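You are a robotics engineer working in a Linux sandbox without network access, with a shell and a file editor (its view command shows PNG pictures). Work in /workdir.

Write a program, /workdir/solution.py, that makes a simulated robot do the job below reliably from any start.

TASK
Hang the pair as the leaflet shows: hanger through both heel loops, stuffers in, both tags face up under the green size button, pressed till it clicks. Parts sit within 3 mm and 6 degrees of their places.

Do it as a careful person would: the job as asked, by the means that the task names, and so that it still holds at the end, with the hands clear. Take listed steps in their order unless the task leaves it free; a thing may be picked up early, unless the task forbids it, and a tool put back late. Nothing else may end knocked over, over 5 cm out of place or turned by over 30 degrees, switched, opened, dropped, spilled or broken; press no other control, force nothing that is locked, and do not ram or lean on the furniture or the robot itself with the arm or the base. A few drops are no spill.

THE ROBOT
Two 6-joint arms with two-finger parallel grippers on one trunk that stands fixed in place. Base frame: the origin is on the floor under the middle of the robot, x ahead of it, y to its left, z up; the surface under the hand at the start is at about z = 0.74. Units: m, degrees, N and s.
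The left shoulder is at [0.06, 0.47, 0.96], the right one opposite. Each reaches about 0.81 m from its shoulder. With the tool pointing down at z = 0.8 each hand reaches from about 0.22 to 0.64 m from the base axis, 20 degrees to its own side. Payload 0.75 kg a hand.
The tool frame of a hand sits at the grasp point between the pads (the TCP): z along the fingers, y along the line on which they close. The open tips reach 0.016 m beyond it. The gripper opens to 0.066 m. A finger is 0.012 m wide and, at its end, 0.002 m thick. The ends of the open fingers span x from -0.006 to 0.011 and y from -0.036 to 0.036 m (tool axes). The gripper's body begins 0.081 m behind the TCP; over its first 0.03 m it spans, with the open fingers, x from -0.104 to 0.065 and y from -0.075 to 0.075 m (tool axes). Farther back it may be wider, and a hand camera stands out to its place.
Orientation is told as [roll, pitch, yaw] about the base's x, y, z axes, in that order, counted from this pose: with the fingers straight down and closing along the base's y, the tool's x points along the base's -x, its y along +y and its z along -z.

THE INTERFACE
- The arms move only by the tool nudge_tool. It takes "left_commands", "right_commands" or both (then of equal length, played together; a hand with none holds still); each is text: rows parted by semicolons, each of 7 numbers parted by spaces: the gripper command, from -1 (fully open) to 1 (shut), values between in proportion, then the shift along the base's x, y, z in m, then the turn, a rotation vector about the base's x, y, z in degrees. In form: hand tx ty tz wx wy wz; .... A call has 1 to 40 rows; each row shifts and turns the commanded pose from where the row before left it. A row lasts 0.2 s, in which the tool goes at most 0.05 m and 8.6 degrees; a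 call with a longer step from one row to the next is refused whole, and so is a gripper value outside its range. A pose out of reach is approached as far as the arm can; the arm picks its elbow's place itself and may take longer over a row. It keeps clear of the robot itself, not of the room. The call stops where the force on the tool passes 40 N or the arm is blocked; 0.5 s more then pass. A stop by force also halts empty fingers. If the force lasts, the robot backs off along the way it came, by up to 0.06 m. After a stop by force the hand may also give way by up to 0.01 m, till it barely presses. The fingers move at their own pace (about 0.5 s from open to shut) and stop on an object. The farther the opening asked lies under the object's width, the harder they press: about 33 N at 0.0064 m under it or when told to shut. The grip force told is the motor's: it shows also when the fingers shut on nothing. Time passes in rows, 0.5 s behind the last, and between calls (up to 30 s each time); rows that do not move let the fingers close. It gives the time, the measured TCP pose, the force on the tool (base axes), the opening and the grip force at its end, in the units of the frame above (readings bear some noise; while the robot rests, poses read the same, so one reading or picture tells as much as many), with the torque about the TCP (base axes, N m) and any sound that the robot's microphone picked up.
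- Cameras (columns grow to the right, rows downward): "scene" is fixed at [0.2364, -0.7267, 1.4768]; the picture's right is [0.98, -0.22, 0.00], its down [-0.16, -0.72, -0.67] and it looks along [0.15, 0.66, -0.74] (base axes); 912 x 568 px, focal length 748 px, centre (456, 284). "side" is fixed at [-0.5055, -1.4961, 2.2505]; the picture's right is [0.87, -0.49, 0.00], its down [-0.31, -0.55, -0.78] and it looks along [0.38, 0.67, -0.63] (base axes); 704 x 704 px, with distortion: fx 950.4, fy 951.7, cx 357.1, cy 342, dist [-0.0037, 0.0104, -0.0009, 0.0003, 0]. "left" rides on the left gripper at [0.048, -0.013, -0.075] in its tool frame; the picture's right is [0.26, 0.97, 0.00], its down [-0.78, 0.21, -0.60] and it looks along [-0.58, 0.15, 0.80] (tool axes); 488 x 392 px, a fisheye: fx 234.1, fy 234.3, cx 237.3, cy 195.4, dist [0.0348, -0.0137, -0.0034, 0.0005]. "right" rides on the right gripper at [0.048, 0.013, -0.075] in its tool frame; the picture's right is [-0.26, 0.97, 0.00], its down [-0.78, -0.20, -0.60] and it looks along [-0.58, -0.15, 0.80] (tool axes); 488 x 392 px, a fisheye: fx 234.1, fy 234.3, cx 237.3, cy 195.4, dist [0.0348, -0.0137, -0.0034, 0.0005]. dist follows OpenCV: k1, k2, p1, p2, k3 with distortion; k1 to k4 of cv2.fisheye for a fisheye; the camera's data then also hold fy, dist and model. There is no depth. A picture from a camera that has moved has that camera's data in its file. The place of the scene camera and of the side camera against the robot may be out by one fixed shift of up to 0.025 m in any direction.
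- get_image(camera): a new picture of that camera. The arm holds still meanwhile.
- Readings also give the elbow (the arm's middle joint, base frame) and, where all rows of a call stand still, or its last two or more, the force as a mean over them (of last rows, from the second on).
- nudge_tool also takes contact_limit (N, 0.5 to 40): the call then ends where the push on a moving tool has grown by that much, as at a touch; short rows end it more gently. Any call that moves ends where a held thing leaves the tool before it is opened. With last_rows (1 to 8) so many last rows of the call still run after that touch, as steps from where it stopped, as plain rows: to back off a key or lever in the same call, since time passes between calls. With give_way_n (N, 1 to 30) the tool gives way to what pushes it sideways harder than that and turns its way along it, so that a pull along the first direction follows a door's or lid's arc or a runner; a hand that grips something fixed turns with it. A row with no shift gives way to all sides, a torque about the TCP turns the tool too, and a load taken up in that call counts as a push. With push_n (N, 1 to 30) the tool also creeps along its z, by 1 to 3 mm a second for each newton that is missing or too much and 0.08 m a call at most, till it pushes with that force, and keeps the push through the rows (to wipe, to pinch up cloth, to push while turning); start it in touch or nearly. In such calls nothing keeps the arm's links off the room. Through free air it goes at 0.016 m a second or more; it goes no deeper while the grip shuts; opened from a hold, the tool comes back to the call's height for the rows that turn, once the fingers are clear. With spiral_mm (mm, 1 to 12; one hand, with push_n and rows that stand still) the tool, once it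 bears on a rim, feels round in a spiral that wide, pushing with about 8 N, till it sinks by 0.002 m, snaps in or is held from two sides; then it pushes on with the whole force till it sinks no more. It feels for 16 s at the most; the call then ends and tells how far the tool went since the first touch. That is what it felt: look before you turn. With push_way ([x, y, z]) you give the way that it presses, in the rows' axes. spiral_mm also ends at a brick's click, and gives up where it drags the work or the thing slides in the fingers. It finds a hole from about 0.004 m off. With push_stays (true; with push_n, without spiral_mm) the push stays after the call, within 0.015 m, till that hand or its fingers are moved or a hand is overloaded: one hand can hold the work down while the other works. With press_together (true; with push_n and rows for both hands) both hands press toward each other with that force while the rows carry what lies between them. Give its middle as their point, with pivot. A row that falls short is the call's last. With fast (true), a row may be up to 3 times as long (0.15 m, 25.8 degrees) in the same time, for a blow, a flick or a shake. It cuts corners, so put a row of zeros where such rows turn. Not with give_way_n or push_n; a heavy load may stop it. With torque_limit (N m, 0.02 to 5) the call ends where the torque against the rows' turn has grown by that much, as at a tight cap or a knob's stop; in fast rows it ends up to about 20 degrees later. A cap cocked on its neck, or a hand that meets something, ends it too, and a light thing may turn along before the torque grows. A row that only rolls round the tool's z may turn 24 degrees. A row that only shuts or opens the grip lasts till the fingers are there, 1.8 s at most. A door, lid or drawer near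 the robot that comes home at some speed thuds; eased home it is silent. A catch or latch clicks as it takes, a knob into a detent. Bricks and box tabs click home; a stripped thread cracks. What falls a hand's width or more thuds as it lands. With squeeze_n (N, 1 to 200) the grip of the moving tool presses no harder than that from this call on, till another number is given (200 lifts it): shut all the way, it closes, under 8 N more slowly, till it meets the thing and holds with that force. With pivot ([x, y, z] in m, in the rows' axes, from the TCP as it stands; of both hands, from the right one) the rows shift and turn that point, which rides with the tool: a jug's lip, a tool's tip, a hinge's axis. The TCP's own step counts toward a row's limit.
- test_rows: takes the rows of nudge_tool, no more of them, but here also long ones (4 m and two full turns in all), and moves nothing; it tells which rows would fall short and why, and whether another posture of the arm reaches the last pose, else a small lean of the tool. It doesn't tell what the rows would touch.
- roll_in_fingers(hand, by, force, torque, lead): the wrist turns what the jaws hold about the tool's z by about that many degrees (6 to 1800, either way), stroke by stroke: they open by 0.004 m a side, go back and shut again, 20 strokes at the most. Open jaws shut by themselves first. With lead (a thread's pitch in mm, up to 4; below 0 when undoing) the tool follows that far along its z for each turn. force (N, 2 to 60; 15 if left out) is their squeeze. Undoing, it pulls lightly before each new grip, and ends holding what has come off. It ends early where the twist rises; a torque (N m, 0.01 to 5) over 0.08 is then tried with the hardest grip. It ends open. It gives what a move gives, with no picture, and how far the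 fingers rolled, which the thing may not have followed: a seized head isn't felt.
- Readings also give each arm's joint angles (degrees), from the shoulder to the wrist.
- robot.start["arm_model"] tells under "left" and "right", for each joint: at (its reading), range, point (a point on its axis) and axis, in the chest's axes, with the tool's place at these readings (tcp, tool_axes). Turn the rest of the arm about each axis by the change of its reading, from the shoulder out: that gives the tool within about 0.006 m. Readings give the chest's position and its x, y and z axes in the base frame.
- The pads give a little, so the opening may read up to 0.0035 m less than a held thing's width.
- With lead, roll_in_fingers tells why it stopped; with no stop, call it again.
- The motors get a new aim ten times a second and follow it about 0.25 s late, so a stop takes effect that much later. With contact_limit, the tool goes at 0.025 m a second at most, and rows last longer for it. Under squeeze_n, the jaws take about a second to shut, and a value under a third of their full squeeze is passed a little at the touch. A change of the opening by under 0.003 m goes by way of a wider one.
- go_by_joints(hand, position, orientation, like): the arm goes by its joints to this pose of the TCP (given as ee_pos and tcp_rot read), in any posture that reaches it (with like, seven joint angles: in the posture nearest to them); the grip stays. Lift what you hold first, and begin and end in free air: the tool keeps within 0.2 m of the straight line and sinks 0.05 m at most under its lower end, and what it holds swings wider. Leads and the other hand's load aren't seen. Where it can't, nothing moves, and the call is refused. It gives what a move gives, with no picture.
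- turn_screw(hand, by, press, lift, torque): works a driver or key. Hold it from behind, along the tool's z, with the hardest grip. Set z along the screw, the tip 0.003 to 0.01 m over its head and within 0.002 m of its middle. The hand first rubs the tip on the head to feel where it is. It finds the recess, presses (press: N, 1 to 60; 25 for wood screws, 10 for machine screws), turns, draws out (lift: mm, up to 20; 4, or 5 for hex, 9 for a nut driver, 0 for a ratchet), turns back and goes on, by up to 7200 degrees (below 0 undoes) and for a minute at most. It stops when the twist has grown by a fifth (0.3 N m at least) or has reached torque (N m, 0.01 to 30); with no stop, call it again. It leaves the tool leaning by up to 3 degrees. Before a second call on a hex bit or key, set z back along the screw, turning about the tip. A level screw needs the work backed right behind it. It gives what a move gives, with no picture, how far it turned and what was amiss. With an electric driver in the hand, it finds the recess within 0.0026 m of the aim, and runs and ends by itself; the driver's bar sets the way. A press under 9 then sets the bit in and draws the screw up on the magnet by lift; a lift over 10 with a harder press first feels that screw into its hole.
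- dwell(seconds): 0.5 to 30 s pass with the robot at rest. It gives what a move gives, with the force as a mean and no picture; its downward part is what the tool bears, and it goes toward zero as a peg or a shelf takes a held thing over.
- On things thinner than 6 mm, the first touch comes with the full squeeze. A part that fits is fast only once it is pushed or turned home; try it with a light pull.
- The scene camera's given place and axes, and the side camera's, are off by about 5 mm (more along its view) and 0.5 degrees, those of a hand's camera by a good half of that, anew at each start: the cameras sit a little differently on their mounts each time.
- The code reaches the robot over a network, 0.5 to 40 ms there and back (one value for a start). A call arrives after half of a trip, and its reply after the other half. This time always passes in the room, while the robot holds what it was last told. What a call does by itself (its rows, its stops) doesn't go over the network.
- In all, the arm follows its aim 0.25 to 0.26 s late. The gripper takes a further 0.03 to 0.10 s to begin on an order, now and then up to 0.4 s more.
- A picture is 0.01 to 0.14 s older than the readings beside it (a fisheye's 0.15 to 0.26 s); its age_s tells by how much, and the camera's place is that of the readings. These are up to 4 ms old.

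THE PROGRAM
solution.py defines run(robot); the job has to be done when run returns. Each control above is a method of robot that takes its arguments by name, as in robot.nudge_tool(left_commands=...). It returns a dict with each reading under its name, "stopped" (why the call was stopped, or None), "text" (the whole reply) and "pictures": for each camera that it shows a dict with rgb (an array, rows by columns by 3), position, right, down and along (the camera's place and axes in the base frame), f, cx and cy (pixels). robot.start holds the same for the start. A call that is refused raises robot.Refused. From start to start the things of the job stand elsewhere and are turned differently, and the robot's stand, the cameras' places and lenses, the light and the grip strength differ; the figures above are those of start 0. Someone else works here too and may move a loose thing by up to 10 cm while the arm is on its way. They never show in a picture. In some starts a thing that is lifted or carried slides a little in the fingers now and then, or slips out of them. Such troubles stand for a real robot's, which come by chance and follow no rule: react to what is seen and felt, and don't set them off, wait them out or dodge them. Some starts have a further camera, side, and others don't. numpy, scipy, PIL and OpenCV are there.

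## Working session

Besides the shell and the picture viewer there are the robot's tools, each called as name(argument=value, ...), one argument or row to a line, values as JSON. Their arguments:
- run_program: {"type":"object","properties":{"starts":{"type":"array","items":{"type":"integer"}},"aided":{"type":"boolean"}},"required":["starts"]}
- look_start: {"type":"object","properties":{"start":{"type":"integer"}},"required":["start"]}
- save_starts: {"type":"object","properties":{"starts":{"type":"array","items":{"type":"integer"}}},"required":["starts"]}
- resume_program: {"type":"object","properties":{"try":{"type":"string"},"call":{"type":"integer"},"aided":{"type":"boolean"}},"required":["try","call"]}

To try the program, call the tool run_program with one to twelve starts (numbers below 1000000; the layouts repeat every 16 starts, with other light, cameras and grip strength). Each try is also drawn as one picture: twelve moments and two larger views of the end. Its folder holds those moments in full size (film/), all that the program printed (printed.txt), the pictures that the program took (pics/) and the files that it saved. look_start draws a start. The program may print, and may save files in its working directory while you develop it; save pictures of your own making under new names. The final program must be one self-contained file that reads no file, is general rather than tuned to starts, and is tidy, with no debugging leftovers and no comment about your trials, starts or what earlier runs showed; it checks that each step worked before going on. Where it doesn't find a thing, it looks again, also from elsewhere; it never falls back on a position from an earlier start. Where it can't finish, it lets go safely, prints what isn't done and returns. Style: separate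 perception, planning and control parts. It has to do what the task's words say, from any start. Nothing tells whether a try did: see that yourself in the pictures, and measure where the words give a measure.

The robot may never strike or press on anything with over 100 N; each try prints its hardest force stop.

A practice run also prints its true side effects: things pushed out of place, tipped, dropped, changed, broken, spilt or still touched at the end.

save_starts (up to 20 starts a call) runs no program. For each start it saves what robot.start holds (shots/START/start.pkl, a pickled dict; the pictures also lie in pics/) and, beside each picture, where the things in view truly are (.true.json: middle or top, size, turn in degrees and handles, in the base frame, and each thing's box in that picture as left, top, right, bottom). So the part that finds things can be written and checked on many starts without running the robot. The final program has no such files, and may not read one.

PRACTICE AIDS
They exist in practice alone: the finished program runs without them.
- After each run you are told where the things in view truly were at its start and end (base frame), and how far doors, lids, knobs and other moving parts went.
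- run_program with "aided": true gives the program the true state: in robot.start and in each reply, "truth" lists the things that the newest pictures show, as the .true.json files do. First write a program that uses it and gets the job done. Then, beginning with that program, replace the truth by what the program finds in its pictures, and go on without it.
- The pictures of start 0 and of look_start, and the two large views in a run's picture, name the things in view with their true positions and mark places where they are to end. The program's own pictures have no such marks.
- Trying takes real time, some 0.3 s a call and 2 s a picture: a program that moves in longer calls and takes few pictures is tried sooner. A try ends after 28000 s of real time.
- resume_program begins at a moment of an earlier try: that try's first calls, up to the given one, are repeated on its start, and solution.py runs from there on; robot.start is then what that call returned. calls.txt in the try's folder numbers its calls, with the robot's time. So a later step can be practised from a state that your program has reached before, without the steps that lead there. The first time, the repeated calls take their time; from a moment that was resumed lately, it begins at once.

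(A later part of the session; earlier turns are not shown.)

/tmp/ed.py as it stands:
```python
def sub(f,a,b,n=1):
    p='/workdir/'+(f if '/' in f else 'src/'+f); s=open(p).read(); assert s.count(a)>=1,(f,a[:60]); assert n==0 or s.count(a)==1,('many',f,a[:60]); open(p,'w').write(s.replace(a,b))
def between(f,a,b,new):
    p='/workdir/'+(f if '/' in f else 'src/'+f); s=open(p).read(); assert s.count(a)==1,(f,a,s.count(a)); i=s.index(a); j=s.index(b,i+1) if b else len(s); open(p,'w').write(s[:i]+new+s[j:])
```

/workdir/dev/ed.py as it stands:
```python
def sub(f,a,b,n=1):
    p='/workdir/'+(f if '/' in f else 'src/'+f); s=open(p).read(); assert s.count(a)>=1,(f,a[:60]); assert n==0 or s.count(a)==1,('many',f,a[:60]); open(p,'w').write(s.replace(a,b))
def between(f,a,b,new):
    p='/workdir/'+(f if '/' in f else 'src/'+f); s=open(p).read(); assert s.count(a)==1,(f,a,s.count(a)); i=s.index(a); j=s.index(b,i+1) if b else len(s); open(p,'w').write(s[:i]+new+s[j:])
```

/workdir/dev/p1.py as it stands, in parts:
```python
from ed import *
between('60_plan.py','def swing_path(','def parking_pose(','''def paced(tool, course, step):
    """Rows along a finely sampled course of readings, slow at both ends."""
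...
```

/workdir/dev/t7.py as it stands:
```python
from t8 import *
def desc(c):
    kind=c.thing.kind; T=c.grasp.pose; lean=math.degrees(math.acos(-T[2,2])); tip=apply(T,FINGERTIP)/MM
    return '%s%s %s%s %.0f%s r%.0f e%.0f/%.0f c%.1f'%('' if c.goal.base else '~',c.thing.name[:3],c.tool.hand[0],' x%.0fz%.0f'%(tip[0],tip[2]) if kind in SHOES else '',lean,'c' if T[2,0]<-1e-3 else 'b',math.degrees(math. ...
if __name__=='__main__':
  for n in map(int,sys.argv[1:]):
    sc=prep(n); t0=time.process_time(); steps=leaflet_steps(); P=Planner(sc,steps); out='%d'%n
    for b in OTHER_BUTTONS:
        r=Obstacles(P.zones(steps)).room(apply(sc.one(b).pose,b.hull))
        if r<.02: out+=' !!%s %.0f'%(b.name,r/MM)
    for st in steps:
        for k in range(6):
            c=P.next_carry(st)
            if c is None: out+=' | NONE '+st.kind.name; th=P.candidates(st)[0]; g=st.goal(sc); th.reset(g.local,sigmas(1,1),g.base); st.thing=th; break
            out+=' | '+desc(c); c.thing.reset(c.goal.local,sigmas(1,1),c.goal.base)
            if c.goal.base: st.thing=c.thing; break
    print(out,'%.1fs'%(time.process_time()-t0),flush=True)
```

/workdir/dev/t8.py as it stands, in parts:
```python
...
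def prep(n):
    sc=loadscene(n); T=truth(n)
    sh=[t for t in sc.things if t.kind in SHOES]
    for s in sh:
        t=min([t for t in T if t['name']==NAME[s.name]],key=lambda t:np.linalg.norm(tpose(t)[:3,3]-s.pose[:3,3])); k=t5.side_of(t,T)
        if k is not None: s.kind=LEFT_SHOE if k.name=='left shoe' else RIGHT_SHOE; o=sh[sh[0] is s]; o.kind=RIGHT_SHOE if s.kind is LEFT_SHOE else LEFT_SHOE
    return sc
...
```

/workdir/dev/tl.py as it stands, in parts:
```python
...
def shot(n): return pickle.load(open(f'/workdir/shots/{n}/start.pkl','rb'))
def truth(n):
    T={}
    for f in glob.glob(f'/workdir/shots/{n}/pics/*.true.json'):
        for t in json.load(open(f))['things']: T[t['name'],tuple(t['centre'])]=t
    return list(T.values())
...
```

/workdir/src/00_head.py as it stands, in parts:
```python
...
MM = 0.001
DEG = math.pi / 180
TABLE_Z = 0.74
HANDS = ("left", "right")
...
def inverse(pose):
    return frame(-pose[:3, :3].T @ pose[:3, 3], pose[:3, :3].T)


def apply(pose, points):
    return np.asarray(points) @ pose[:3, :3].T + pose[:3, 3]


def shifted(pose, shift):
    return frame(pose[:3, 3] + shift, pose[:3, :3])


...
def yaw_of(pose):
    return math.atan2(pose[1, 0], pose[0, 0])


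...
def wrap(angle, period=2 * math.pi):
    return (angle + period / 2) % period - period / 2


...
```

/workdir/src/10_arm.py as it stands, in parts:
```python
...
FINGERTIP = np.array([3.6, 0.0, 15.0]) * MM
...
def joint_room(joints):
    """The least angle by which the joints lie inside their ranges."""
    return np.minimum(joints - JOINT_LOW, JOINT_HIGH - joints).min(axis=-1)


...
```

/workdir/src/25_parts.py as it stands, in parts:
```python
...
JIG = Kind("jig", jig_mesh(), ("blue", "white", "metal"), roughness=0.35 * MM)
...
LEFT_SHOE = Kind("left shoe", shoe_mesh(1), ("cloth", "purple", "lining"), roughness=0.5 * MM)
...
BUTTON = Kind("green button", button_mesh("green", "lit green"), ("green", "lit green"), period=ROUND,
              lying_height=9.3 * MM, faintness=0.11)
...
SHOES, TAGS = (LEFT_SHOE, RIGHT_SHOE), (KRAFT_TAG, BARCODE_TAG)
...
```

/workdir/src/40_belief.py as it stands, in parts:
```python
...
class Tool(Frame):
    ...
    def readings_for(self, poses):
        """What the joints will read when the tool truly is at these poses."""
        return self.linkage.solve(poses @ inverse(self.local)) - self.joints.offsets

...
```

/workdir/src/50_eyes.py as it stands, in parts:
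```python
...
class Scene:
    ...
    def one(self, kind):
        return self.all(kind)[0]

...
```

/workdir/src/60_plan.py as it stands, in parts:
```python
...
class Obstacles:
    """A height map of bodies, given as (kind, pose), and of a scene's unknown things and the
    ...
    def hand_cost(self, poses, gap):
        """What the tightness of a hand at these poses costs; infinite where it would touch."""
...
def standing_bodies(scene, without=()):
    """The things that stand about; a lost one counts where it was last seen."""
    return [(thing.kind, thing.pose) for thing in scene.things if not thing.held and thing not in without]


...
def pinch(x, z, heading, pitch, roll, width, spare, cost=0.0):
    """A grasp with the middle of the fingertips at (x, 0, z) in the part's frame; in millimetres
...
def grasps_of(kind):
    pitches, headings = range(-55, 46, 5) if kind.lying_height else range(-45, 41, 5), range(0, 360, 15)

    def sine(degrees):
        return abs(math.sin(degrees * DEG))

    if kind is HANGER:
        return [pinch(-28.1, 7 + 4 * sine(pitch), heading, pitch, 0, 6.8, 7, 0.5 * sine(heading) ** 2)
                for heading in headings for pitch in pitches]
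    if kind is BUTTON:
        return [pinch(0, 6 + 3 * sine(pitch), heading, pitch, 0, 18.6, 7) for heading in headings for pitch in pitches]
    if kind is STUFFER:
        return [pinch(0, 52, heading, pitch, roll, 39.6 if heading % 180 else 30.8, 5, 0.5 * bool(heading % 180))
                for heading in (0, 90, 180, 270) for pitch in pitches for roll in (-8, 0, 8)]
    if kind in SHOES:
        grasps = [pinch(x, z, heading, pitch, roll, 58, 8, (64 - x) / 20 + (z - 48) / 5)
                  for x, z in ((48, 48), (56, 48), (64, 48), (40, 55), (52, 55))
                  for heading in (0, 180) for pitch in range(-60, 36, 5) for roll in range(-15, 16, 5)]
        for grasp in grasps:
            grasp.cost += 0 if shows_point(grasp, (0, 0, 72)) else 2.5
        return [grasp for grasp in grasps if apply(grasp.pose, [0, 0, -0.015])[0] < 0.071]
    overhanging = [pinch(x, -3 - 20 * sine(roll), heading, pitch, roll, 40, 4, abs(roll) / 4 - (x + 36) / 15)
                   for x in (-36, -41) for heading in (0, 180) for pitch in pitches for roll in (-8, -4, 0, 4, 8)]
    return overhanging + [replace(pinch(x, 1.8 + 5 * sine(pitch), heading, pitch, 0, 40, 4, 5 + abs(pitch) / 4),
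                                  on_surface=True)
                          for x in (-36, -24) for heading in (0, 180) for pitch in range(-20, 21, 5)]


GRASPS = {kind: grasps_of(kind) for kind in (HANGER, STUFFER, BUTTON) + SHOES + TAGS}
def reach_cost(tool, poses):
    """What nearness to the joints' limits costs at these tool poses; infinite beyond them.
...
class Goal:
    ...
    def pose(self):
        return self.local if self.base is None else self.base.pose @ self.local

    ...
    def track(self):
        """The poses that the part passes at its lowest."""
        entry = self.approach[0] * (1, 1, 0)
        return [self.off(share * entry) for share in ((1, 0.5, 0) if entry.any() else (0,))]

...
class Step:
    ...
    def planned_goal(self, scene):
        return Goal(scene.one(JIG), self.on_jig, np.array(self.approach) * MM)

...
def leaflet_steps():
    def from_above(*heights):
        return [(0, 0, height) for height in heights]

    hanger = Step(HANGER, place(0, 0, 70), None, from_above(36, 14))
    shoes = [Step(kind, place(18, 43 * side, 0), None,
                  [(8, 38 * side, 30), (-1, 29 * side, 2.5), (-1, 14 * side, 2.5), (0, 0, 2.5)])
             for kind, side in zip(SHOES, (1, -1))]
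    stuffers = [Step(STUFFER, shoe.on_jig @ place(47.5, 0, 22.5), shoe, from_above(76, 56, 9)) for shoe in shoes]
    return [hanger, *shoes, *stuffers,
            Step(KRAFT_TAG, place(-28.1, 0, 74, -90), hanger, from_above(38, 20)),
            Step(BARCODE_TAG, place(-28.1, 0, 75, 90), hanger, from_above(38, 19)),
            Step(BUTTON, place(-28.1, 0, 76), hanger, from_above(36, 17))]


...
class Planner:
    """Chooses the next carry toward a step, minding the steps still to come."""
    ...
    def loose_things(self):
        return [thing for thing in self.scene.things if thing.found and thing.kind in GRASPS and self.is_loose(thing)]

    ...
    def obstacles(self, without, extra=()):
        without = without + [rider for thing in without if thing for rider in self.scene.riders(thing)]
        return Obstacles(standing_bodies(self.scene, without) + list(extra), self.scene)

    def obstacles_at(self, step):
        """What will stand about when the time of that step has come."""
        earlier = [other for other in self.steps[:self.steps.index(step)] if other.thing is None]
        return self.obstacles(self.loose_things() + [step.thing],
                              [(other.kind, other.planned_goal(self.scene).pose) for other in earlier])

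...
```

```bash
cd /workdir/dev; python - <<'E'
from ed import *
sub('60_plan.py','[(8, 38 * side, 30), (-1, 29 * side, 2.5),','[(2, 30 * side, 82), (2, 30 * side, 30), (-1, 29 * side, 2.5),')
E
cat > c3.py <<'E'
from t8 import *
for n in map(int,sys.argv[1:]):
    sc=prep(n); J=sc.one(JIG); steps=leaflet_steps(); P=Planner(sc,steps); st=steps[1]; g=st.planned_goal(sc); ob=P.obstacles_at(st)
    print(n,'jig',J.pose[:2,3]/MM)
    for hand in HANDS:
      tool=sc.tools[hand]
      for x,z in ((48,48),(64,48),(40,55)):
       for heading in (0,180):
        out=''
        for pitch in (20,30,40,50,60):
          p=pitch if heading==0 else -pitch
          out+=' |p%d'%p
          for roll in (0,10,20):
            best=None
            for s in (1,-1):
                gr=pinch(x,z,heading,p,s*roll,58,8); H=np.array(g.track())@gr.pose; q=tool.readings_for(H)
                o=(q[:,2].min()/DEG,joint_room(q).min()/DEG,ob.hand_cost(H,gr.opening).max())
                best=max(best,o) if best else o
            out+=' %.0f%s/%.0f'%(best[0],'!' if best[1]<0 and best[0]>30 else '',min(best[2],99))
        print(hand[0],x,z,heading,out)
E
python c3.py 2 5 15
```

```text
2 jig [ 536.94 -102.87]
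l 48 48 0  |p20 20/0 20/0 20/0 |p30 20/0 20/0 20/0 |p40 20/2 20/2 20/2 |p50 20/99 20/99 20/99 |p60 20/99 20/99 20/99
l 48 48 180  |p-20 20/0 20/0 20/0 |p-30 20/0 20/0 20/0 |p-40 20/0 20/0 20/0 |p-50 20/99 20/99 20/99 |p-60 20/99 20/99 20/99
l 64 48 0  |p20 20/0 20/0 20/0 |p30 20/0 20/0 20/0 |p40 20/99 20/99 20/99 |p50 20/99 20/99 20/99 |p60 20/99 20/99 20/99
l 64 48 180  |p-20 20/0 20/0 20/0 |p-30 20/0 20/0 20/0 |p-40 20/14 20/14 20/14 |p-50 20/99 20/99 20/99 |p-60 20/99 20/99 20/99
l 40 55 0  |p20 20/0 20/0 20/0 |p30 20/0 20/0 20/0 |p40 20/0 20/0 20/0 |p50 20/99 20/99 20/99 |p60 20/99 20/99 20/99
l 40 55 180  |p-20 20/0 20/0 20/0 |p-30 20/0 20/0 20/0 |p-40 20/0 20/0 20/0 |p-50 20/99 20/99 20/5 |p-60 20/99 20/99 20/99
r 48 48 0  |p20 20/0 20/0 20/0 |p30 20/0 20/0 20/0 |p40 20/2 20/2 20/2 |p50 20/99 20/99 20/99 |p60 20/99 20/99 20/99
r 48 48 180  |p-20 20/0 20/0 20/0 |p-30 20/0 20/0 20/0 |p-40 20/0 20/0 20/0 |p-50 20/99 20/99 20/99 |p-60 20/99 20/99 20/99
r 64 48 0  |p20 20/0 20/0 20/0 |p30 20/0 20/0 20/0 |p40 20/99 20/99 20/99 |p50 20/99 20/99 20/99 |p60 20/99 20/99 20/99
r 64 48 180  |p-20 20/0 20/0 20/0 |p-30 20/0 20/0 20/0 |p-40 20/14 20/14 20/14 |p-50 20/99 20/99 20/99 |p-60 20/99 20/99 20/99
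r 40 55 0  |p20 20/0 20/0 20/0 |p30 20/0 20/0 20/0 |p40 20/0 20/0 20/0 |p50 20/99 20/99 20/99 |p60 20/99 20/99 20/99
r 40 55 180  |p-20 20/0 20/0 20/0 |p-30 20/0 20/0 20/0 |p-40 20/0 20/0 20/0 |p-50 20/99 20/99 20/5 |p-60 20/99 20/99 20/99
5 jig [486.11   5.28]
l 48 48 0  |p20 18/0 18/0 18/0 |p30 18/0 18/0 18/0 |p40 18/0 18/0 18/0 |p50 18/0 18/0 18/14 |p60 18/99 18/99 18/99
l 48 48 180  |p-20 18/0 18/0 18/0 |p-30 18/0 18/0 18/0 |p-40 18/0 18/0 18/0 |p-50 18/0 18/0 18/0 |p-60 18/99 18/99 18/99
l 64 48 0  |p20 18/0 18/0 18/0 |p30 18/0 18/0 18/0 |p40 18/0 18/0 18/0 |p50 18/99 18/99 18/99 |p60 18/99 18/99 18/99
l 64 48 180  |p-20 18/0 18/0 18/0 |p-30 18/0 18/0 18/0 |p-40 18/0 18/0 18/0 |p-50 18/14 18/5 18/99 |p-60 18/99 18/99 18/99
l 40 55 0  |p20 18/0 18/0 18/0 |p30 18/0 18/0 18/0 |p40 18/0 18/0 18/0 |p50 18/0 18/0 18/2 |p60 18/5 18/99 18/99
l 40 55 180  |p-20 18/0 18/0 18/0 |p-30 18/0 18/0 18/0 |p-40 18/0 18/0 18/0 |p-50 18/0 18/0 18/0 |p-60 18/5 18/5 18/5
r 48 48 0  |p20 20/0 20/0 20/0 |p30 20/0 20/0 20/0 |p40 20/0 20/0 20/0 |p50 20/0 20/0 20/14 |p60 20/99 20/99 20/99
r 48 48 180  |p-20 20/0 20/0 20/0 |p-30 20/0 20/0 20/0 |p-40 20/0 20/0 20/0 |p-50 20/0 20/0 20/0 |p-60 20/99 20/99 20/99
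r 64 48 0  |p20 20/0 20/0 20/0 |p30 20/0 20/0 20/0 |p40 20/0 20/0 20/0 |p50 20/99 20/99 20/99 |p60 20/99 20/99 20/99
r 64 48 180  |p-20 20/0 20/0 20/0 |p-30 20/0 20/0 20/0 |p-40 20/0 20/0 20/0 |p-50 20/14 20/14 20/99 |p-60 20/99 20/99 20/99
r 40 55 0  |p20 20/0 20/0 20/0 |p30 20/0 20/0 20/0 |p40 20/0 20/0 20/0 |p50 20/0 20/0 20/2 |p60 20/5 20/99 20/99
r 40 55 180  |p-20 20/0 20/0 20/0 |p-30 20/0 20/0 20/0 |p-40 20/0 20/0 20/0 |p-50 20/0 20/0 20/0 |p-60 20/5 20/5 20/0
15 jig [468.47 -50.3 ]
l 48 48 0  |p20 18/0 18/0 18/0 |p30 18/0 18/0 18/0 |p40 18/2 18/2 18/5 |p50 18/99 18/99 18/99 |p60 18/99 18/99 18/99
l 48 48 180  |p-20 18/0 18/0 18/0 |p-30 18/0 18/0 18/0 |p-40 18/0 18/0 18/2 |p-50 18/99 18/99 18/99 |p-60 18/99 18/99 18/99
l 64 48 0  |p20 18/0 18/0 18/0 |p30 18/0 18/0 18/0 |p40 18/99 18/99 18/99 |p50 18/99 18/99 18/99 |p60 18/99 18/99 18/99
l 64 48 180  |p-20 18/0 18/0 18/0 |p-30 18/0 18/0 18/0 |p-40 18/99 18/99 18/99 |p-50 18/99 18/99 18/99 |p-60 18/99 18/99 18/99
l 40 55 0  |p20 18/0 18/0 18/0 |p30 18/0 18/0 18/0 |p40 18/0 18/0 18/0 |p50 18/99 18/99 18/99 |p60 18/99 18/99 18/99
l 40 55 180  |p-20 18/0 18/0 18/0 |p-30 18/0 18/0 18/0 |p-40 18/0 18/0 18/0 |p-50 18/99 18/99 18/99 |p-60 18/99 18/99 18/99
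r 48 48 0  |p20 18/0 18/0 18/0 |p30 18/0 18/0 18/0 |p40 18/2 18/2 18/5 |p50 18/99 18/99 18/99 |p60 18/99 18/99 18/99
r 48 48 180  |p-20 18/0 18/0 18/0 |p-30 18/0 18/0 18/0 |p-40 18/0 18/0 18/2 |p-50 18/99 18/99 18/99 |p-60 18/99 18/99 18/99
r 64 48 0  |p20 18/0 18/0 18/0 |p30 18/0 18/0 18/0 |p40 18/99 18/99 18/99 |p50 18/99 18/99 18/99 |p60 18/99 18/99 18/99
r 64 48 180  |p-20 18/0 18/0 18/0 |p-30 18/0 18/0 18/0 |p-40 18/99 18/99 18/99 |p-50 18/99 18/99 18/99 |p-60 18/99 18/99 18/99
r 40 55 0  |p20 18/0 18/0 18/0 |p30 18/0 18/0 18/0 |p40 18/0 18/0 18/0 |p50 18/99 18/99 18/99 |p60 18/99 18/99 18/99
r 40 55 180  |p-20 18/0 18/0 18/0 |p-30 18/0 18/0 18/0 |p-40 18/0 18/0 18/0 |p-50 18/99 18/99 18/99 |p-60 18/99 18/99 18/99
```

```bash
cd /workdir/dev; sed -i 's/p=pitch if heading==0 else -pitch/p=-pitch if heading==0 else pitch/; s/for hand in HANDS:/for hand in (HANDS if n==5 else HANDS[1:]):/' c3.py; python c3.py 2 5 15 9
```

```text
2 jig [ 536.94 -102.87]
r 48 48 0  |p-20 20/0 20/0 23/9 |p-30 20/5 27/99 46/99 |p-40 26/99 45/99 56/99 |p-50 43/99 54/99 62/99 |p-60 51/99 58/99 64/99
r 48 48 180  |p20 20/0 20/3 31!/99 |p30 20/9 32!/99 48/99 |p40 30!/99 47/99 57/99 |p50 44/99 54/99 62/99 |p60 50/99 58/99 63/99
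r 64 48 0  |p-20 20/0 20/0 20/2 |p-30 20/2 20/5 37/6 |p-40 20/99 37!/99 50/99 |p-50 34!/99 48/99 57/99 |p-60 44!/99 53/99 60/99
r 64 48 180  |p20 20/0 20/5 20/99 |p30 20/14 20/99 40/99 |p40 20/99 39/99 51/99 |p50 36!/99 48/99 57/99 |p60 44!/99 52/99 59/99
r 40 55 0  |p-20 20/0 20/0 32/3 |p-30 20/3 34/6 50/99 |p-40 33!/9 49/99 59/99 |p-50 47/99 57/99 65/99 |p-60 54/99 61/99 67/99
r 40 55 180  |p20 20/0 20/2 37/99 |p30 20/6 38/99 52/99 |p40 36!/99 50/99 60/99 |p50 48/99 57/99 65/99 |p60 54/99 60/99 66/99
5 jig [486.11   5.28]
l 48 48 0  |p-20 28/0 48/0 59/0 |p-30 48/5 60/2 69/0 |p-40 59/99 68/16 75/14 |p-50 66/99 73/99 79/99 |p-60 70/99 76/99 80/99
l 48 48 180  |p20 36/0 52/0 62/0 |p30 51/6 63/3 71/0 |p40 61/99 70/99 77/99 |p50 67/99 74/99 80/99 |p60 71/99 76/99 80!/99
l 64 48 0  |p-20 18/0 40/0 53/0 |p-30 41/2 54/0 64/0 |p-40 54/99 63/14 71/14 |p-50 62/99 69/99 76/99 |p-60 66/99 72/99 77/99
l 64 48 180  |p20 22/0 45/0 57/0 |p30 45/14 57/2 67/2 |p40 56/99 65/99 73/99 |p50 63/99 70/99 76/99 |p60 67/99 73/99 77/99
l 40 55 0  |p-20 34/0 51/0 62/0 |p-30 51/2 62/0 71/0 |p-40 61/9 70/6 78/2 |p-50 68/99 75/99 81/99 |p-60 72/99 78/99 82/99
l 40 55 180  |p20 40/0 55/0 65/0 |p30 54/3 65/2 73/0 |p40 63/99 72/99 79/16 |p50 70/99 76/99 82/99 |p60 73/99 78/99 82/99
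r 48 48 0  |p-20 20/0 20/0 20/9 |p-30 20/5 20/99 20/99 |p-40 20/99 20/99 20/99 |p-50 20/99 20/99 24/99 |p-60 20/99 20/99 24/99
r 48 48 180  |p20 20/0 20/3 20/99 |p30 20/6 20/99 20/99 |p40 20/99 20/99 20/99 |p50 20/99 20/99 25/99 |p60 20/99 20/99 24/99
r 64 48 0  |p-20 20/0 20/0 20/2 |p-30 20/2 20/5 20/6 |p-40 20/99 20/99 20/99 |p-50 20/99 20/99 20/99 |p-60 20/99 20/99 20/99
r 64 48 180  |p20 20/0 20/5 20/99 |p30 20/14 20/99 20/99 |p40 20/99 20/99 20/99 |p50 20/99 20/99 20/99 |p60 20/99 20/99 20/99
r 40 55 0  |p-20 20/0 20/0 20/3 |p-30 20/2 20/9 20/99 |p-40 20/9 20/99 21/99 |p-50 20/99 20/99 31!/99 |p-60 20/99 20/99 31!/99
r 40 55 180  |p20 20/0 20/2 20/99 |p30 20/3 20/99 20/99 |p40 20/99 20/99 23/99 |p50 20/99 20/99 31!/99 |p60 20/99 20/99 31!/99
15 jig [468.47 -50.3 ]
r 48 48 0  |p-20 18/0 18/0 39/9 |p-30 18/5 35/99 51/99 |p-40 28/99 47/99 58/99 |p-50 41!/99 53/99 62/99 |p-60 47!/99 56/99 62/99
r 48 48 180  |p20 18/0 18/3 43/99 |p30 18/18 39/99 54/99 |p40 32!/99 49/99 60/99 |p50 43!/99 54/99 63/99 |p60 48!/99 56/99 63/99
r 64 48 0  |p-20 18/0 18/0 28/2 |p-30 18/2 23/5 45/6 |p-40 18/99 40/99 54/99 |p-50 34!/99 48/99 58/99 |p-60 41!/99 51/99 59/99
r 64 48 180  |p20 18/0 18/5 34!/99 |p30 18/14 29/99 48/99 |p40 19/99 43/99 55/99 |p50 37!/99 49/99 59/99 |p60 43!/99 52/99 59/99
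r 40 55 0  |p-20 18/0 18/0 43/3 |p-30 18/3 39/9 54/99 |p-40 33!/9 50/99 61/99 |p-50 44/99 55/99 64/99 |p-60 50/99 58/99 65/99
r 40 55 180  |p20 18/0 22/2 46/99 |p30 18/6 42/99 56/99 |p40 36!/99 52/99 62/99 |p50 46/99 57/99 65/99 |p60 51/99 59/99 65/99
9 jig [430.45 -43.02]
r 48 48 0  |p-20 19/0 34/0 52/9 |p-30 24/5 48/99 61/99 |p-40 41/99 56/99 66/99 |p-50 49/99 60/99 69/99 |p-60 54/99 62/99 69/99
r 48 48 180  |p20 19/0 38/3 55/99 |p30 30/18 50/99 63/99 |p40 44/99 57/99 67/99 |p50 51/99 61/99 69/99 |p60 54/99 62/99 68/99
r 64 48 0  |p-20 19/0 19/0 46/2 |p-30 19/2 42/5 56/6 |p-40 34!/99 51/99 62/99 |p-50 45/99 56/99 65/99 |p-60 50!/99 58/99 65/99
r 64 48 180  |p20 19/0 28/5 49/99 |p30 19/14 45/99 58/99 |p40 37!/99 53/99 63/99 |p50 46/99 57/99 66/99 |p60 51!/99 58/99 65/99
r 40 55 0  |p-20 19/0 38/0 55/3 |p-30 30/3 50/9 63/99 |p-40 44/9 58/99 68/99 |p-50 52/99 62/99 71/99 |p-60 56/99 64/99 70/99
r 40 55 180  |p20 19/0 42/2 57/99 |p30 34/6 53/99 65/99 |p40 46/99 59/99 69/99 |p50 53/99 63/99 71/99 |p60 57/99 64/99 70/99
```

```bash
cd /workdir/dev; cat > c4.py <<'E'
from t8 import *
def pads(kind,g):
    p=apply(inverse(g.pose),kind.skin); d=FINGERTIP[2]-p[:,2]
    m=(d>0)&(d<.05)&(p[:,0]>-1.4*MM-.36*d)&(p[:,0]<8.7*MM+.2*d); p=p[m]; d=d[m]
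    hi=p[:,1]-.1*d; lo=p[:,1]+.1*d
    a,b=p[np.argmax(hi)],p[np.argmin(lo)]
    return hi.max()-lo.min(),(hi.max()+lo.min())/2,apply(g.pose,a),apply(g.pose,b),a,b
if __name__=='__main__':
 for x,z,h,p,r in [(64,48,0,0,0),(64,48,0,-20,10),(64,48,0,-20,-10),(48,48,0,-20,10),(40,55,0,-30,10),(40,55,0,-30,15),(40,55,0,-30,20),(64,48,0,-30,20)]+[(x,z,h,-35,r) for x in (36,44,52) for z in (50,55) for h in (12,24,36) for r in (0,10)]:
    g=pinch(x,z,h,p,r,58,8); w,c,a,b,ta,tb=pads(LEFT_SHOE,g)
    print((x,z,h,p,r),'w %.1f c %.1f'%(w/MM,c/MM),np.round(a/MM),np.round(b/MM),'depth %.0f %.0f dx %.0f'%(15-ta[2]/MM,15-tb[2]/MM,(ta[0]-tb[0])/MM),'lean dir %.0f'%(math.degrees(math.atan2(g.pose[1,2],g.pose[0,2]))))
E
python c4.py; grep -h -B0 -A0 -E "CARRY .* shoe|shut 25 gap 5|shut 25 gap 6" ../runs/01[6-9]*/log.txt | cut -c1-90 | head -40
```

```text
(64, 48, 0, 0, 0) w 52.1 c 0.6 [68. 27. 49.] [ 57. -27.  61.] depth 1 13 dx -11 lean dir 0
(64, 48, 0, -20, 10) w 54.0 c 0.8 [60. 27. 61.] [ 59. -26.  42.] depth 9 1 dx -4 lean dir 26
(64, 48, 0, -20, -10) w 56.3 c 0.5 [62. 28. 42.] [ 56. -27.  60.] depth 0 10 dx -3 lean dir -26
(48, 48, 0, -20, 10) w 54.3 c 1.1 [53. 27. 60.] [ 47. -26.  43.] depth 5 0 dx -8 lean dir 26
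(40, 55, 0, -30, 10) w 52.7 c 0.5 [36. 27. 58.] [ 42. -27.  58.] depth 0 5 dx 10 lean dir 17
(40, 55, 0, -30, 15) w 52.7 c -0.5 [37. 25. 60.] [ 36. -25.  46.] depth 0 0 dx -0 lean dir 24
(40, 55, 0, -30, 20) w 53.1 c -1.6 [36. 24. 62.] [ 36. -26.  44.] depth 1 0 dx -0 lean dir 31
(64, 48, 0, -30, 20) w 59.0 c 0.1 [68. 26. 63.] [ 60. -27.  36.] depth 2 0 dx -10 lean dir 31
(36, 50, 12, -35, 0) w 54.9 c -0.3 [27. 26. 49.] [ 44. -27.  57.] depth 1 5 dx 9 lean dir 12
(36, 50, 12, -35, 10) w 53.7 c 0.5 [33. 26. 59.] [ 38. -26.  44.] depth 2 1 dx -9 lean dir 26
(36, 50, 24, -35, 0) w 58.3 c -0.8 [21. 24. 48.] [ 50. -27.  58.] depth 0 6 dx 10 lean dir 24
(36, 50, 24, -35, 10) w 56.7 c 0.1 [20. 23. 58.] [ 51. -25.  49.] depth 6 1 dx 8 lean dir 38
(36, 50, 36, -35, 0) w 62.2 c -2.0 [17. 23. 49.] [ 57. -27.  61.] depth 0 8 dx 9 lean dir 36
(36, 50, 36, -35, 10) w 62.3 c -1.8 [-6.  5. 79.] [ 59. -25.  48.] depth 37 1 dx 17 lean dir 50
(36, 55, 12, -35, 0) w 55.5 c -0.9 [27. 26. 53.] [ 45. -27.  57.] depth 0 0 dx 8 lean dir 12
(36, 55, 12, -35, 10) w 53.7 c -0.0 [30. 26. 60.] [ 44. -27.  57.] depth 0 5 dx 6 lean dir 26
(36, 55, 24, -35, 0) w 58.8 c -1.3 [21. 24. 53.] [ 51. -27.  59.] depth 1 2 dx 9 lean dir 24
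(36, 55, 24, -35, 10) w 56.7 c -0.5 [20. 23. 60.] [ 50. -27.  58.] depth 3 6 dx 11 lean dir 38
(36, 55, 36, -35, 0) w 63.0 c -2.8 [16. 21. 53.] [ 59. -26.  62.] depth 1 4 dx 10 lean dir 36
(36, 55, 36, -35, 10) w 60.3 c -1.4 [19. 23. 60.] [ 57. -27.  61.] depth 0 9 dx 8 lean dir 50
(44, 50, 12, -35, 0) w 55.7 c 0.5 [33. 27. 48.] [ 51. -27.  59.] depth 2 7 dx 11 lean dir 12
(44, 50, 12, -35, 10) w 54.6 c 1.3 [35. 27. 58.] [ 50. -25.  46.] depth 5 0 dx 2 lean dir 26
(44, 50, 24, -35, 0) w 59.4 c 0.8 [23. 25. 52.] [ 57. -27.  61.] depth 7 8 dx 14 lean dir 24
(44, 50, 24, -35, 10) w 59.5 c 1.4 [21. 24. 60.] [ 59. -25.  48.] depth 10 0 dx 11 lean dir 38
(44, 50, 36, -35, 0) w 65.7 c 0.4 [20. 24. 49.] [ 66. -24.  54.] depth 2 1 dx 10 lean dir 36
(44, 50, 36, -35, 10) w 67.0 c 0.1 [20. 23. 60.] [ 66. -25.  47.] depth 7 1 dx 7 lean dir 50
(44, 55, 12, -35, 0) w 55.6 c -0.2 [35. 27. 58.] [ 53. -27.  59.] depth 5 2 dx 6 lean dir 12
(44, 55, 12, -35, 10) w 54.4 c 0.9 [35. 27. 58.] [ 51. -27.  59.] depth 1 6 dx 10 lean dir 26
(44, 55, 24, -35, 0) w 59.7 c 0.2 [22. 24. 58.] [ 59. -26.  62.] depth 8 4 dx 13 lean dir 24
(44, 55, 24, -35, 10) w 57.6 c 1.4 [23. 23. 63.] [ 57. -27.  61.] depth 8 8 dx 14 lean dir 38
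(44, 55, 36, -35, 0) w 64.7 c 0.6 [21. 24. 53.] [ 65. -25.  66.] depth 1 8 dx 13 lean dir 36
(44, 55, 36, -35, 10) w 65.9 c 0.1 [20. 23. 60.] [ 66. -24.  52.] depth 3 0 dx 10 lean dir 50
(52, 50, 12, -35, 0) w 54.7 c 1.0 [35. 27. 58.] [ 59. -26.  62.] depth 13 9 dx 12 lean dir 12
(52, 50, 12, -35, 10) w 55.4 c 2.0 [36. 27. 58.] [ 60. -25.  48.] depth 8 0 dx 10 lean dir 26
(52, 50, 24, -35, 0) w 59.9 c 2.2 [26. 25. 57.] [ 66. -24.  54.] depth 14 1 dx 12 lean dir 24
(52, 50, 24, -35, 10) w 61.8 c 2.0 [29. 25. 60.] [ 66. -25.  47.] depth 10 0 dx 10 lean dir 38
(52, 50, 36, -35, 0) w 70.0 c 1.8 [20. 23. 55.] [ 74. -25.  52.] depth 11 0 dx 11 lean dir 36
(52, 50, 36, -35, 10) w 71.7 c 1.5 [18. 21. 65.] [ 75. -26.  48.] depth 15 1 dx 12 lean dir 50
(52, 55, 12, -35, 0) w 55.5 c 1.0 [36. 27. 58.] [ 60. -26.  63.] depth 8 5 dx 13 lean dir 12
(52, 55, 12, -35, 10) w 53.7 c 1.9 [42. 27. 57.] [ 57. -24.  51.] depth 0 0 dx 5 lean dir 26
(52, 55, 24, -35, 0) w 59.3 c 2.2 [27. 25. 61.] [ 66. -24.  58.] depth 12 0 dx 11 lean dir 24
(52, 55, 24, -35, 10) w 58.5 c 1.8 [36. 27. 58.] [ 66. -24.  54.] depth 0 1 dx 9 lean dir 38
(52, 55, 36, -35, 0) w 70.2 c 1.2 [20. 23. 61.] [ 75. -25.  58.] depth 12 0 dx 12 lean dir 36
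(52, 55, 36, -35, 10) w 69.5 c 0.8 [26. 25. 61.] [ 75. -25.  52.] depth 4 0 dx 11 lean dir 50
  42.9   shut 25 gap 5.6 28.2
--
  63.2 CARRY right shoe right aside tip [64.  0. 48.] lean 35c roll -5 cost 4.6 from [475.
--
 115.1 CARRY right shoe right aside tip [64.  0. 48.] lean 25b roll 0 cost 2.3 from [453. 
--
 146.4 CARRY right shoe right aside tip [64.  0. 48.] lean 25b roll 0 cost 2.2 from [452. 
--
 184.5 CARRY right shoe right aside tip [64.  0. 48.] lean 25b roll 0 cost 2.2 from [451. 
--
 205.3   shut 25 gap 54.8 22.9
--
 231.0 CARRY left shoe right final tip [64.  0. 48.] lean 20b roll 0 cost 1.8 from [ 380. 
--
 262.0   shut 25 gap 54.9 22.6
--
 356.4 CARRY right shoe right final tip [64.  0. 48.] lean 0b roll 0 cost 0.4 from [ 402. 
--
 389.3   shut 25 gap 55.1 23.2
--
  52.8   shut 25 gap 5.4 25.9
--
 100.6 CARRY left shoe right final tip [48.  0. 48.] lean 16c roll 5 cost 4.4 from [ 353. 
--
 128.5   shut 25 gap 53.4 24.5
--
 169.2 CARRY right shoe right final tip [64.  0. 48.] lean 5b roll 0 cost 0.5 from [ 378. 
--
 195.9   shut 25 gap 54.9 24.2
--
  59.8   shut 25 gap 5.3 32.2
--
  45.3   shut 25 gap 5.6 27.8
--
  72.2 CARRY left shoe right final tip [48.  0. 48.] lean 18c roll 10 cost 7.0 from [ 353.
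--
 106.1   shut 25 gap 54.0 25.1
--
 139.7 CARRY right shoe right final tip [64.  0. 48.] lean 10b roll 0 cost 0.8 from [ 379.
--
```

```bash
cd /workdir/dev; python - <<'E'
from ed import *
sub('60_plan.py','''        for grasp in grasps:
            grasp.cost += 0 if shows''','''        grasps += [pinch(x, z, slant + 90 - 90 * flip, -flip * pitch, flip * math.copysign(roll, slant), 58, 8,
                         (64 - x) / 20 + (z - 48) / 5 + (slant / 13) ** 2)
                   for x, z in ((38, 51), (42, 55)) for slant in (-22, -12, 12, 22) for flip in (1, -1)
                   for pitch in range(20, 46, 5) for roll in (0, 5, 10, 15)]
        for grasp in grasps:
            grasp.cost += 0 if shows''')
sub('dev/t7.py',"' x%.0fz%.0f'%(tip[0],tip[2])","' x%.0fz%.0fh%.0f'%(tip[0],tip[2],wrap(math.atan2(T[0,1],T[1,1]),math.pi)/DEG)")
E
(python t7.py 2 9 10 7 > /tmp/a.txt & python t7.py 5 15 13 1 > /tmp/b.txt; wait); cat /tmp/a.txt /tmp/b.txt | cut -c1-200; cat hm.py; python - <<'E'
from t8 import *
sc=prep(15)
for t in sc.things: print(t.name,t.found,np.round(t.pose[:3,3]/MM))
ob=Obstacles(standing_bodies(sc),sc); h=np.clip((ob.layers[0]-TABLE_Z)/.15,0,1)
im=cv2.applyColorMap(np.uint8(h*255),cv2.COLORMAP_JET)[::-1,::-1]
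d=shot(15); a=d['pictures']['scene']['rgb'][...,::-1]
c=np.zeros((568,912+800,3),np.uint8); c[:,:912]=a; c[:400,912:]=im; cv2.imwrite('/workdir/v/h.png',c)
E
```

```text
2 | han l 45c r0 e127/45 c9.1 | ~lef r x64z48h0 20c r0 e60/82 c21.0 | lef r x42z55h-22 30c r5 e81/50 c18.7 | rig r x56z48h0 25b r-5 e96/61 c3.8 | stu r 45c r0 e110/53 c8.0 | ~stu l 20c r0 e82/67 c5.2 
9 | han l 25b r0 e129/68 c3.1 | ~rig r x64z48h0 20b r0 e68/82 c3.5 | lef r x42z55h-12 30c r5 e96/63 c10.3 | rig r x64z48h0 16b r-5 e89/66 c1.9 | stu r 35b r0 e97/54 c5.0 | stu r 21c r-8 e63/74 c9.1 | 
10 | han l 30b r0 e141/73 c3.2 | lef r x38z51h-12 25b r0 e110/57 c9.7 | rig r x64z48h0 16b r-5 e69/67 c2.2 | stu r 35b r0 e139/56 c4.8 | stu r 20c r0 e120/68 c1.6 | kra l 25c r0 e128/71 c3.8 | bar l 3
7 | han l 5c r0 e144/76 c0.9 | ~lef r x64z48h0 0b r0 e81/107 c6.9 | lef l x48z48h0 25c r-5 e49/89 c6.7 | rig l x38z51h12 25b r0 e55/70 c9.0 | stu l 20c r0 e74/80 c1.3 | stu r 30b r0 e91/58 c3.9 | kra 
5 | han l 25c r0 e130/69 c2.6 | ~rig r x40z55h0 51c r10 e43/119 c28.4 | NONE left shoe | rig r x48z48h0 25b r-5 e117/48 c6.7 | ~stu r 5b r0 e79/87 c6.0 | stu l 35c r0 e66/54 c5.5 | stu r 35b r0 e115/5
15 | han l 35b r0 e135/71 c3.6 | ~lef r x64z48h0 5b r0 e117/115 c14.7 | lef r x42z55h-12 30c r5 e128/53 c14.2 | rig r x64z48h0 16b r-5 e63/54 c4.2 | stu r 35b r0 e116/45 c7.3 | stu r 25b r0 e104/66 c2
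13 | han l 35b r0 e131/64 c4.3 | lef r x56z48h0 25c r-5 e46/55 c13.6 | rig r x64z48h0 15b r0 e129/75 c0.8 | stu r 25b r0 e123/65 c2.7 | ~stu r 20b r0 e87/84 c3.2 | stu r 10b r0 e81/73 c0.9 | kra l 35c
1 | han l 25b r0 e134/72 c2.9 | lef r x64z48h0 18b r-10 e132/62 c6.4 | rig r x64z48h0 10b r0 e104/72 c0.8 | stu r 25b r0 e125/63 c2.9 | stu r 15b r0 e65/80 c1.6 | kra l 15b r0 e114/72 c3.1 | bar l 30c
from cmp import *
def hmap(sc):
    H=Obstacles(standing_bodies(sc),sc).layers[0]; im=cv2.applyColorMap(np.uint8(np.clip((H-TABLE_Z)/.3,0,1)*255),cv2.COLORMAP_JET)[...,::-1].copy(); im[H<=0]=0
    sup=cv2.resize(np.uint8(sc.table.support()),H.shape[::-1],interpolation=0)>0; bare=cv2.resize(np.uint8(sc.table.bare),H.shape[::-1],interpolation=0)>0
    im[(H<=0)&sup]=(60,60,60); im[(H<=0)&bare]=(40,110,40)
    return im[::-1,::-1].copy()
if __name__=='__main__':
    ims=[hmap(restore(a.split(':')[0],int(a.split(':')[1]))[0]) for a in sys.argv[1:]]
    montage(ims,2,'/workdir/v/h.png',1.0)
jig True [468. -50. 740.]
rest True [405. 265. 740.]
right shoe True [ 541. -178.  740.]
left shoe True [ 381. -447.  740.]
hanger True [435. 325. 762.]
kraft tag True [418. 226. 762.]
barcode tag True [405. 162. 762.]
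stuffer True [ 433. -227.  740.]
stuffer True [ 407. -158.  740.]
green button True [505. -38. 740.]
yellow button True [555. 221. 740.]
red button True [595. 281. 740.]
```

View /workdir/v/h.png

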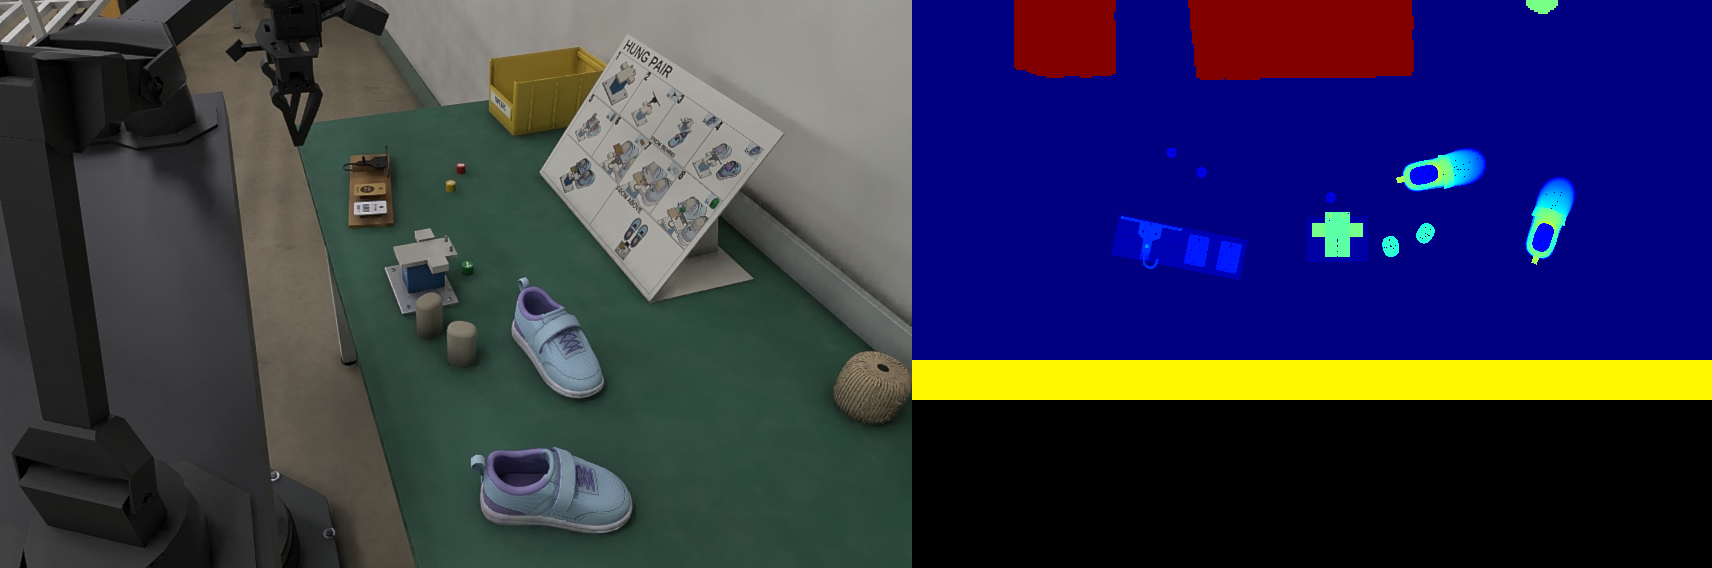

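```bash
cd /workdir/dev; cat > c5.py <<'E'
from t8 import *
sc=prep(15); T=truth(15); print([ (t['name'],t['centre']) for t in T if 'green' in t['name']])
steps=leaflet_steps(); P=Planner(sc,steps); b=sc.one(BUTTON); ob=P.obstacles([b]); G=GRASPS[BUTTON]; H=b.pose@np.array([g.pose for g in G])
for h,tool in sc.tools.items():
    r=reach_cost(tool,H); c=ob.hand_cost(H,G[0].opening); i=np.argsort(r+c)[:3]
    print(h,np.isfinite(r).sum(),np.isfinite(c).sum(),r[i],c[i],tool.readings_for(H[i])[:,2]/DEG,[np.round(H[k][:3,2],2) for k in i])
sc=prep(5); P=Planner(sc,steps)
for t in sc.things: print(t.name,t.found,np.round(t.pose[:3,3]/MM),'%.0f'%(yaw_of(t.pose)/DEG))
for kind in SHOES:
  b=sc.one(kind); ob=P.obstacles([b]); G=GRASPS[kind]; H=b.pose@np.array([g.pose for g in G])
  for h,tool in sc.tools.items():
    r=reach_cost(tool,H); c=ob.hand_cost(H,G[0].opening); i=np.argsort(r+c)[:3]
    print(kind.name,h,np.isfinite(r).sum(),np.isfinite(c).sum(),r[i],c[i],tool.readings_for(H[i])[:,2]/DEG,[np.round(H[k][:3,2],2) for k in i])
ob=Obstacles(standing_bodies(sc),sc); h=np.clip((ob.layers[0]-TABLE_Z)/.15,0,1)
im=cv2.applyColorMap(np.uint8(h*255),cv2.COLORMAP_JET)[::-1,::-1]
d=shot(5); a=d['pictures']['scene']['rgb'][...,::-1]
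c=np.zeros((568,912+800,3),np.uint8); c[:,:912]=a; c[:400,912:]=im; cv2.imwrite('/workdir/v/h.png',c)
E
python c5.py
```

```text
[('green size button', [0.519, -0.037, 0.748])]
left 41 128 [inf inf inf] [inf inf inf] [41.23 38.65 34.69] [array([ 0.82,  0.  , -0.57]), array([ 0.77,  0.  , -0.64]), array([ 0.71,  0.  , -0.71])]
right 127 128 [0.61 0.53 0.56] [inf inf inf] [73.22 71.72 69.65] [array([ 0.82,  0.  , -0.57]), array([ 0.77,  0.  , -0.64]), array([ 0.71,  0.  , -0.71])]
jig True [486.   5. 740.] -0
rest True [414. 288. 740.] -8
right shoe True [590.  -1. 740.] 29
left shoe True [ 598. -296.  740.] 174
hanger True [440. 349. 762.] -8
kraft tag True [429. 250. 762.] -8
barcode tag True [420. 185. 762.] -8
stuffer True [ 442. -124.  740.] -11
stuffer True [ 448. -188.  740.] 5
green button True [ 509. -120.  740.] 0
yellow button True [576. 274. 740.] -0
red button True [617. 334. 740.] 0
left shoe left 0 1590 [inf inf inf] [0. 0. 0.] [18.46 18.46 18.46] [array([-0.85,  0.22, -0.48]), array([-0.85,  0.18, -0.49]), array([-0.86,  0.14, -0.5 ])]
left shoe right 855 1590 [0. 0. 0.] [0. 0. 0.] [98.4  87.36 84.61] [array([ 0.48, -0.2 , -0.85]), array([ 0.26, -0.02, -0.97]), array([ 0.25, -0.11, -0.96])]
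right shoe left 0 1282 [inf inf inf] [inf inf inf] [18.46 18.46 18.46] [array([ 0.82,  0.31, -0.48]), array([ 0.8 ,  0.35, -0.49]), array([ 0.78,  0.39, -0.5 ])]
right shoe right 8 1282 [5.94 6.46 5.13] [0.2 1.5 5. ] [45.02 43.44 48.25] [array([ 0.59,  0.52, -0.62]), array([ 0.61,  0.47, -0.63]), array([ 0.69,  0.44, -0.57])]
```

View /workdir/v/h.png

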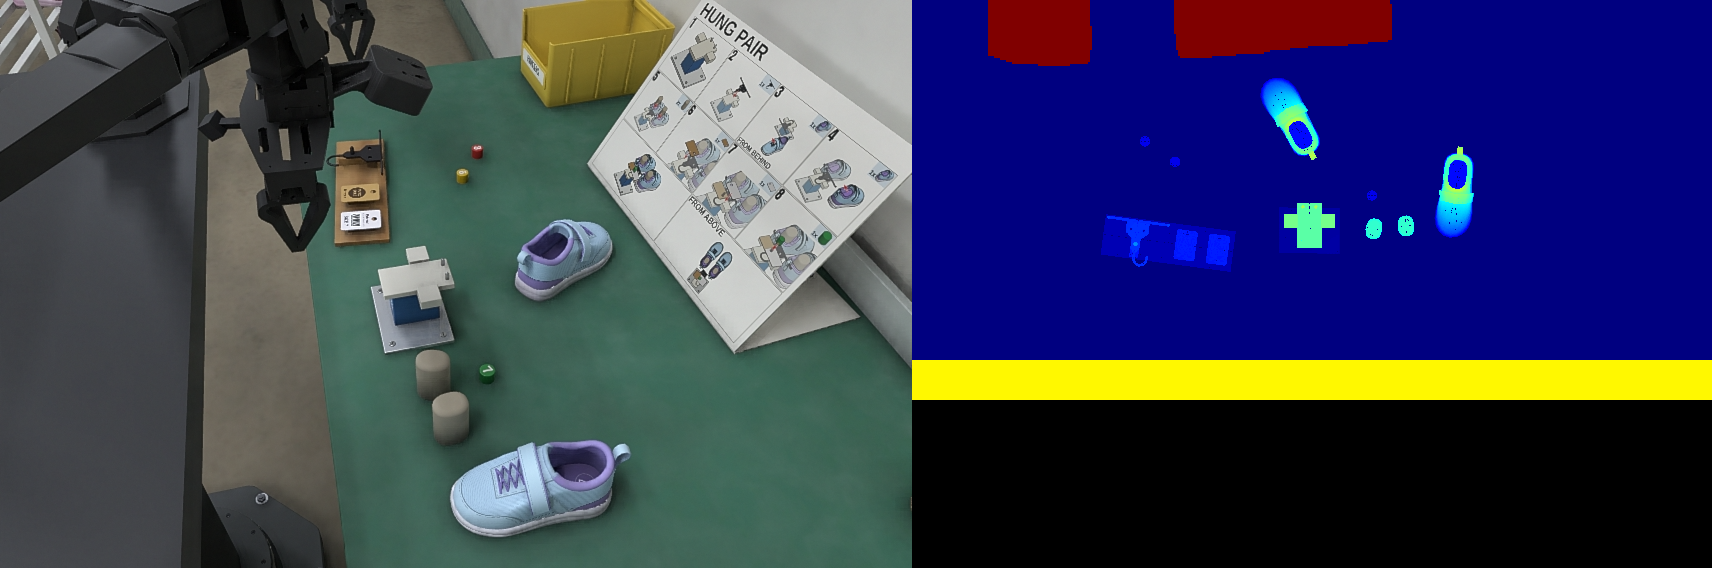

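```bash
cd /workdir/dev; cat > c5.py <<'E'
from t8 import *
sc=prep(15); T=truth(15)
J=sc.one(JIG); b=sc.one(BUTTON); print(apply(inverse(J.pose),b.pose[:3,3])/MM)
for t in sc.things:
    if t.parent is None: t.local=shifted(t.local,(0.014,0.001,0))
steps=leaflet_steps(); P=Planner(sc,steps); ob=P.obstacles(P.loose_things()); tool=sc.tools['right']
for spare in (7,4):
  res=[]
  for h in range(0,360,5):
    for p in range(-70,66,5):
      for roll in (0,-8,8):
        g=pinch(0,6+3*abs(math.sin(p*DEG)),h,p,roll,18.6,spare); H=b.pose@g.pose; q=tool.readings_for(H)
        if joint_room(q)>0:
            c=ob.hand_cost(H[None],g.opening)[0]
            if np.isfinite(c): res.append((c+reach_cost(tool,H[None])[0]+g.cost,h,p,roll,c,q[2]/DEG,q[4]/DEG))
  print(spare,len(res)); [print('  ',np.round(r,1)) for r in sorted(res)[:6]]; [print('  r0',np.round(r,1)) for r in sorted(r for r in res if r[3]==0)[:4]]
E
python c5.py
```

```text
[36.62 12.26  0.02]
7 0
4 0
```

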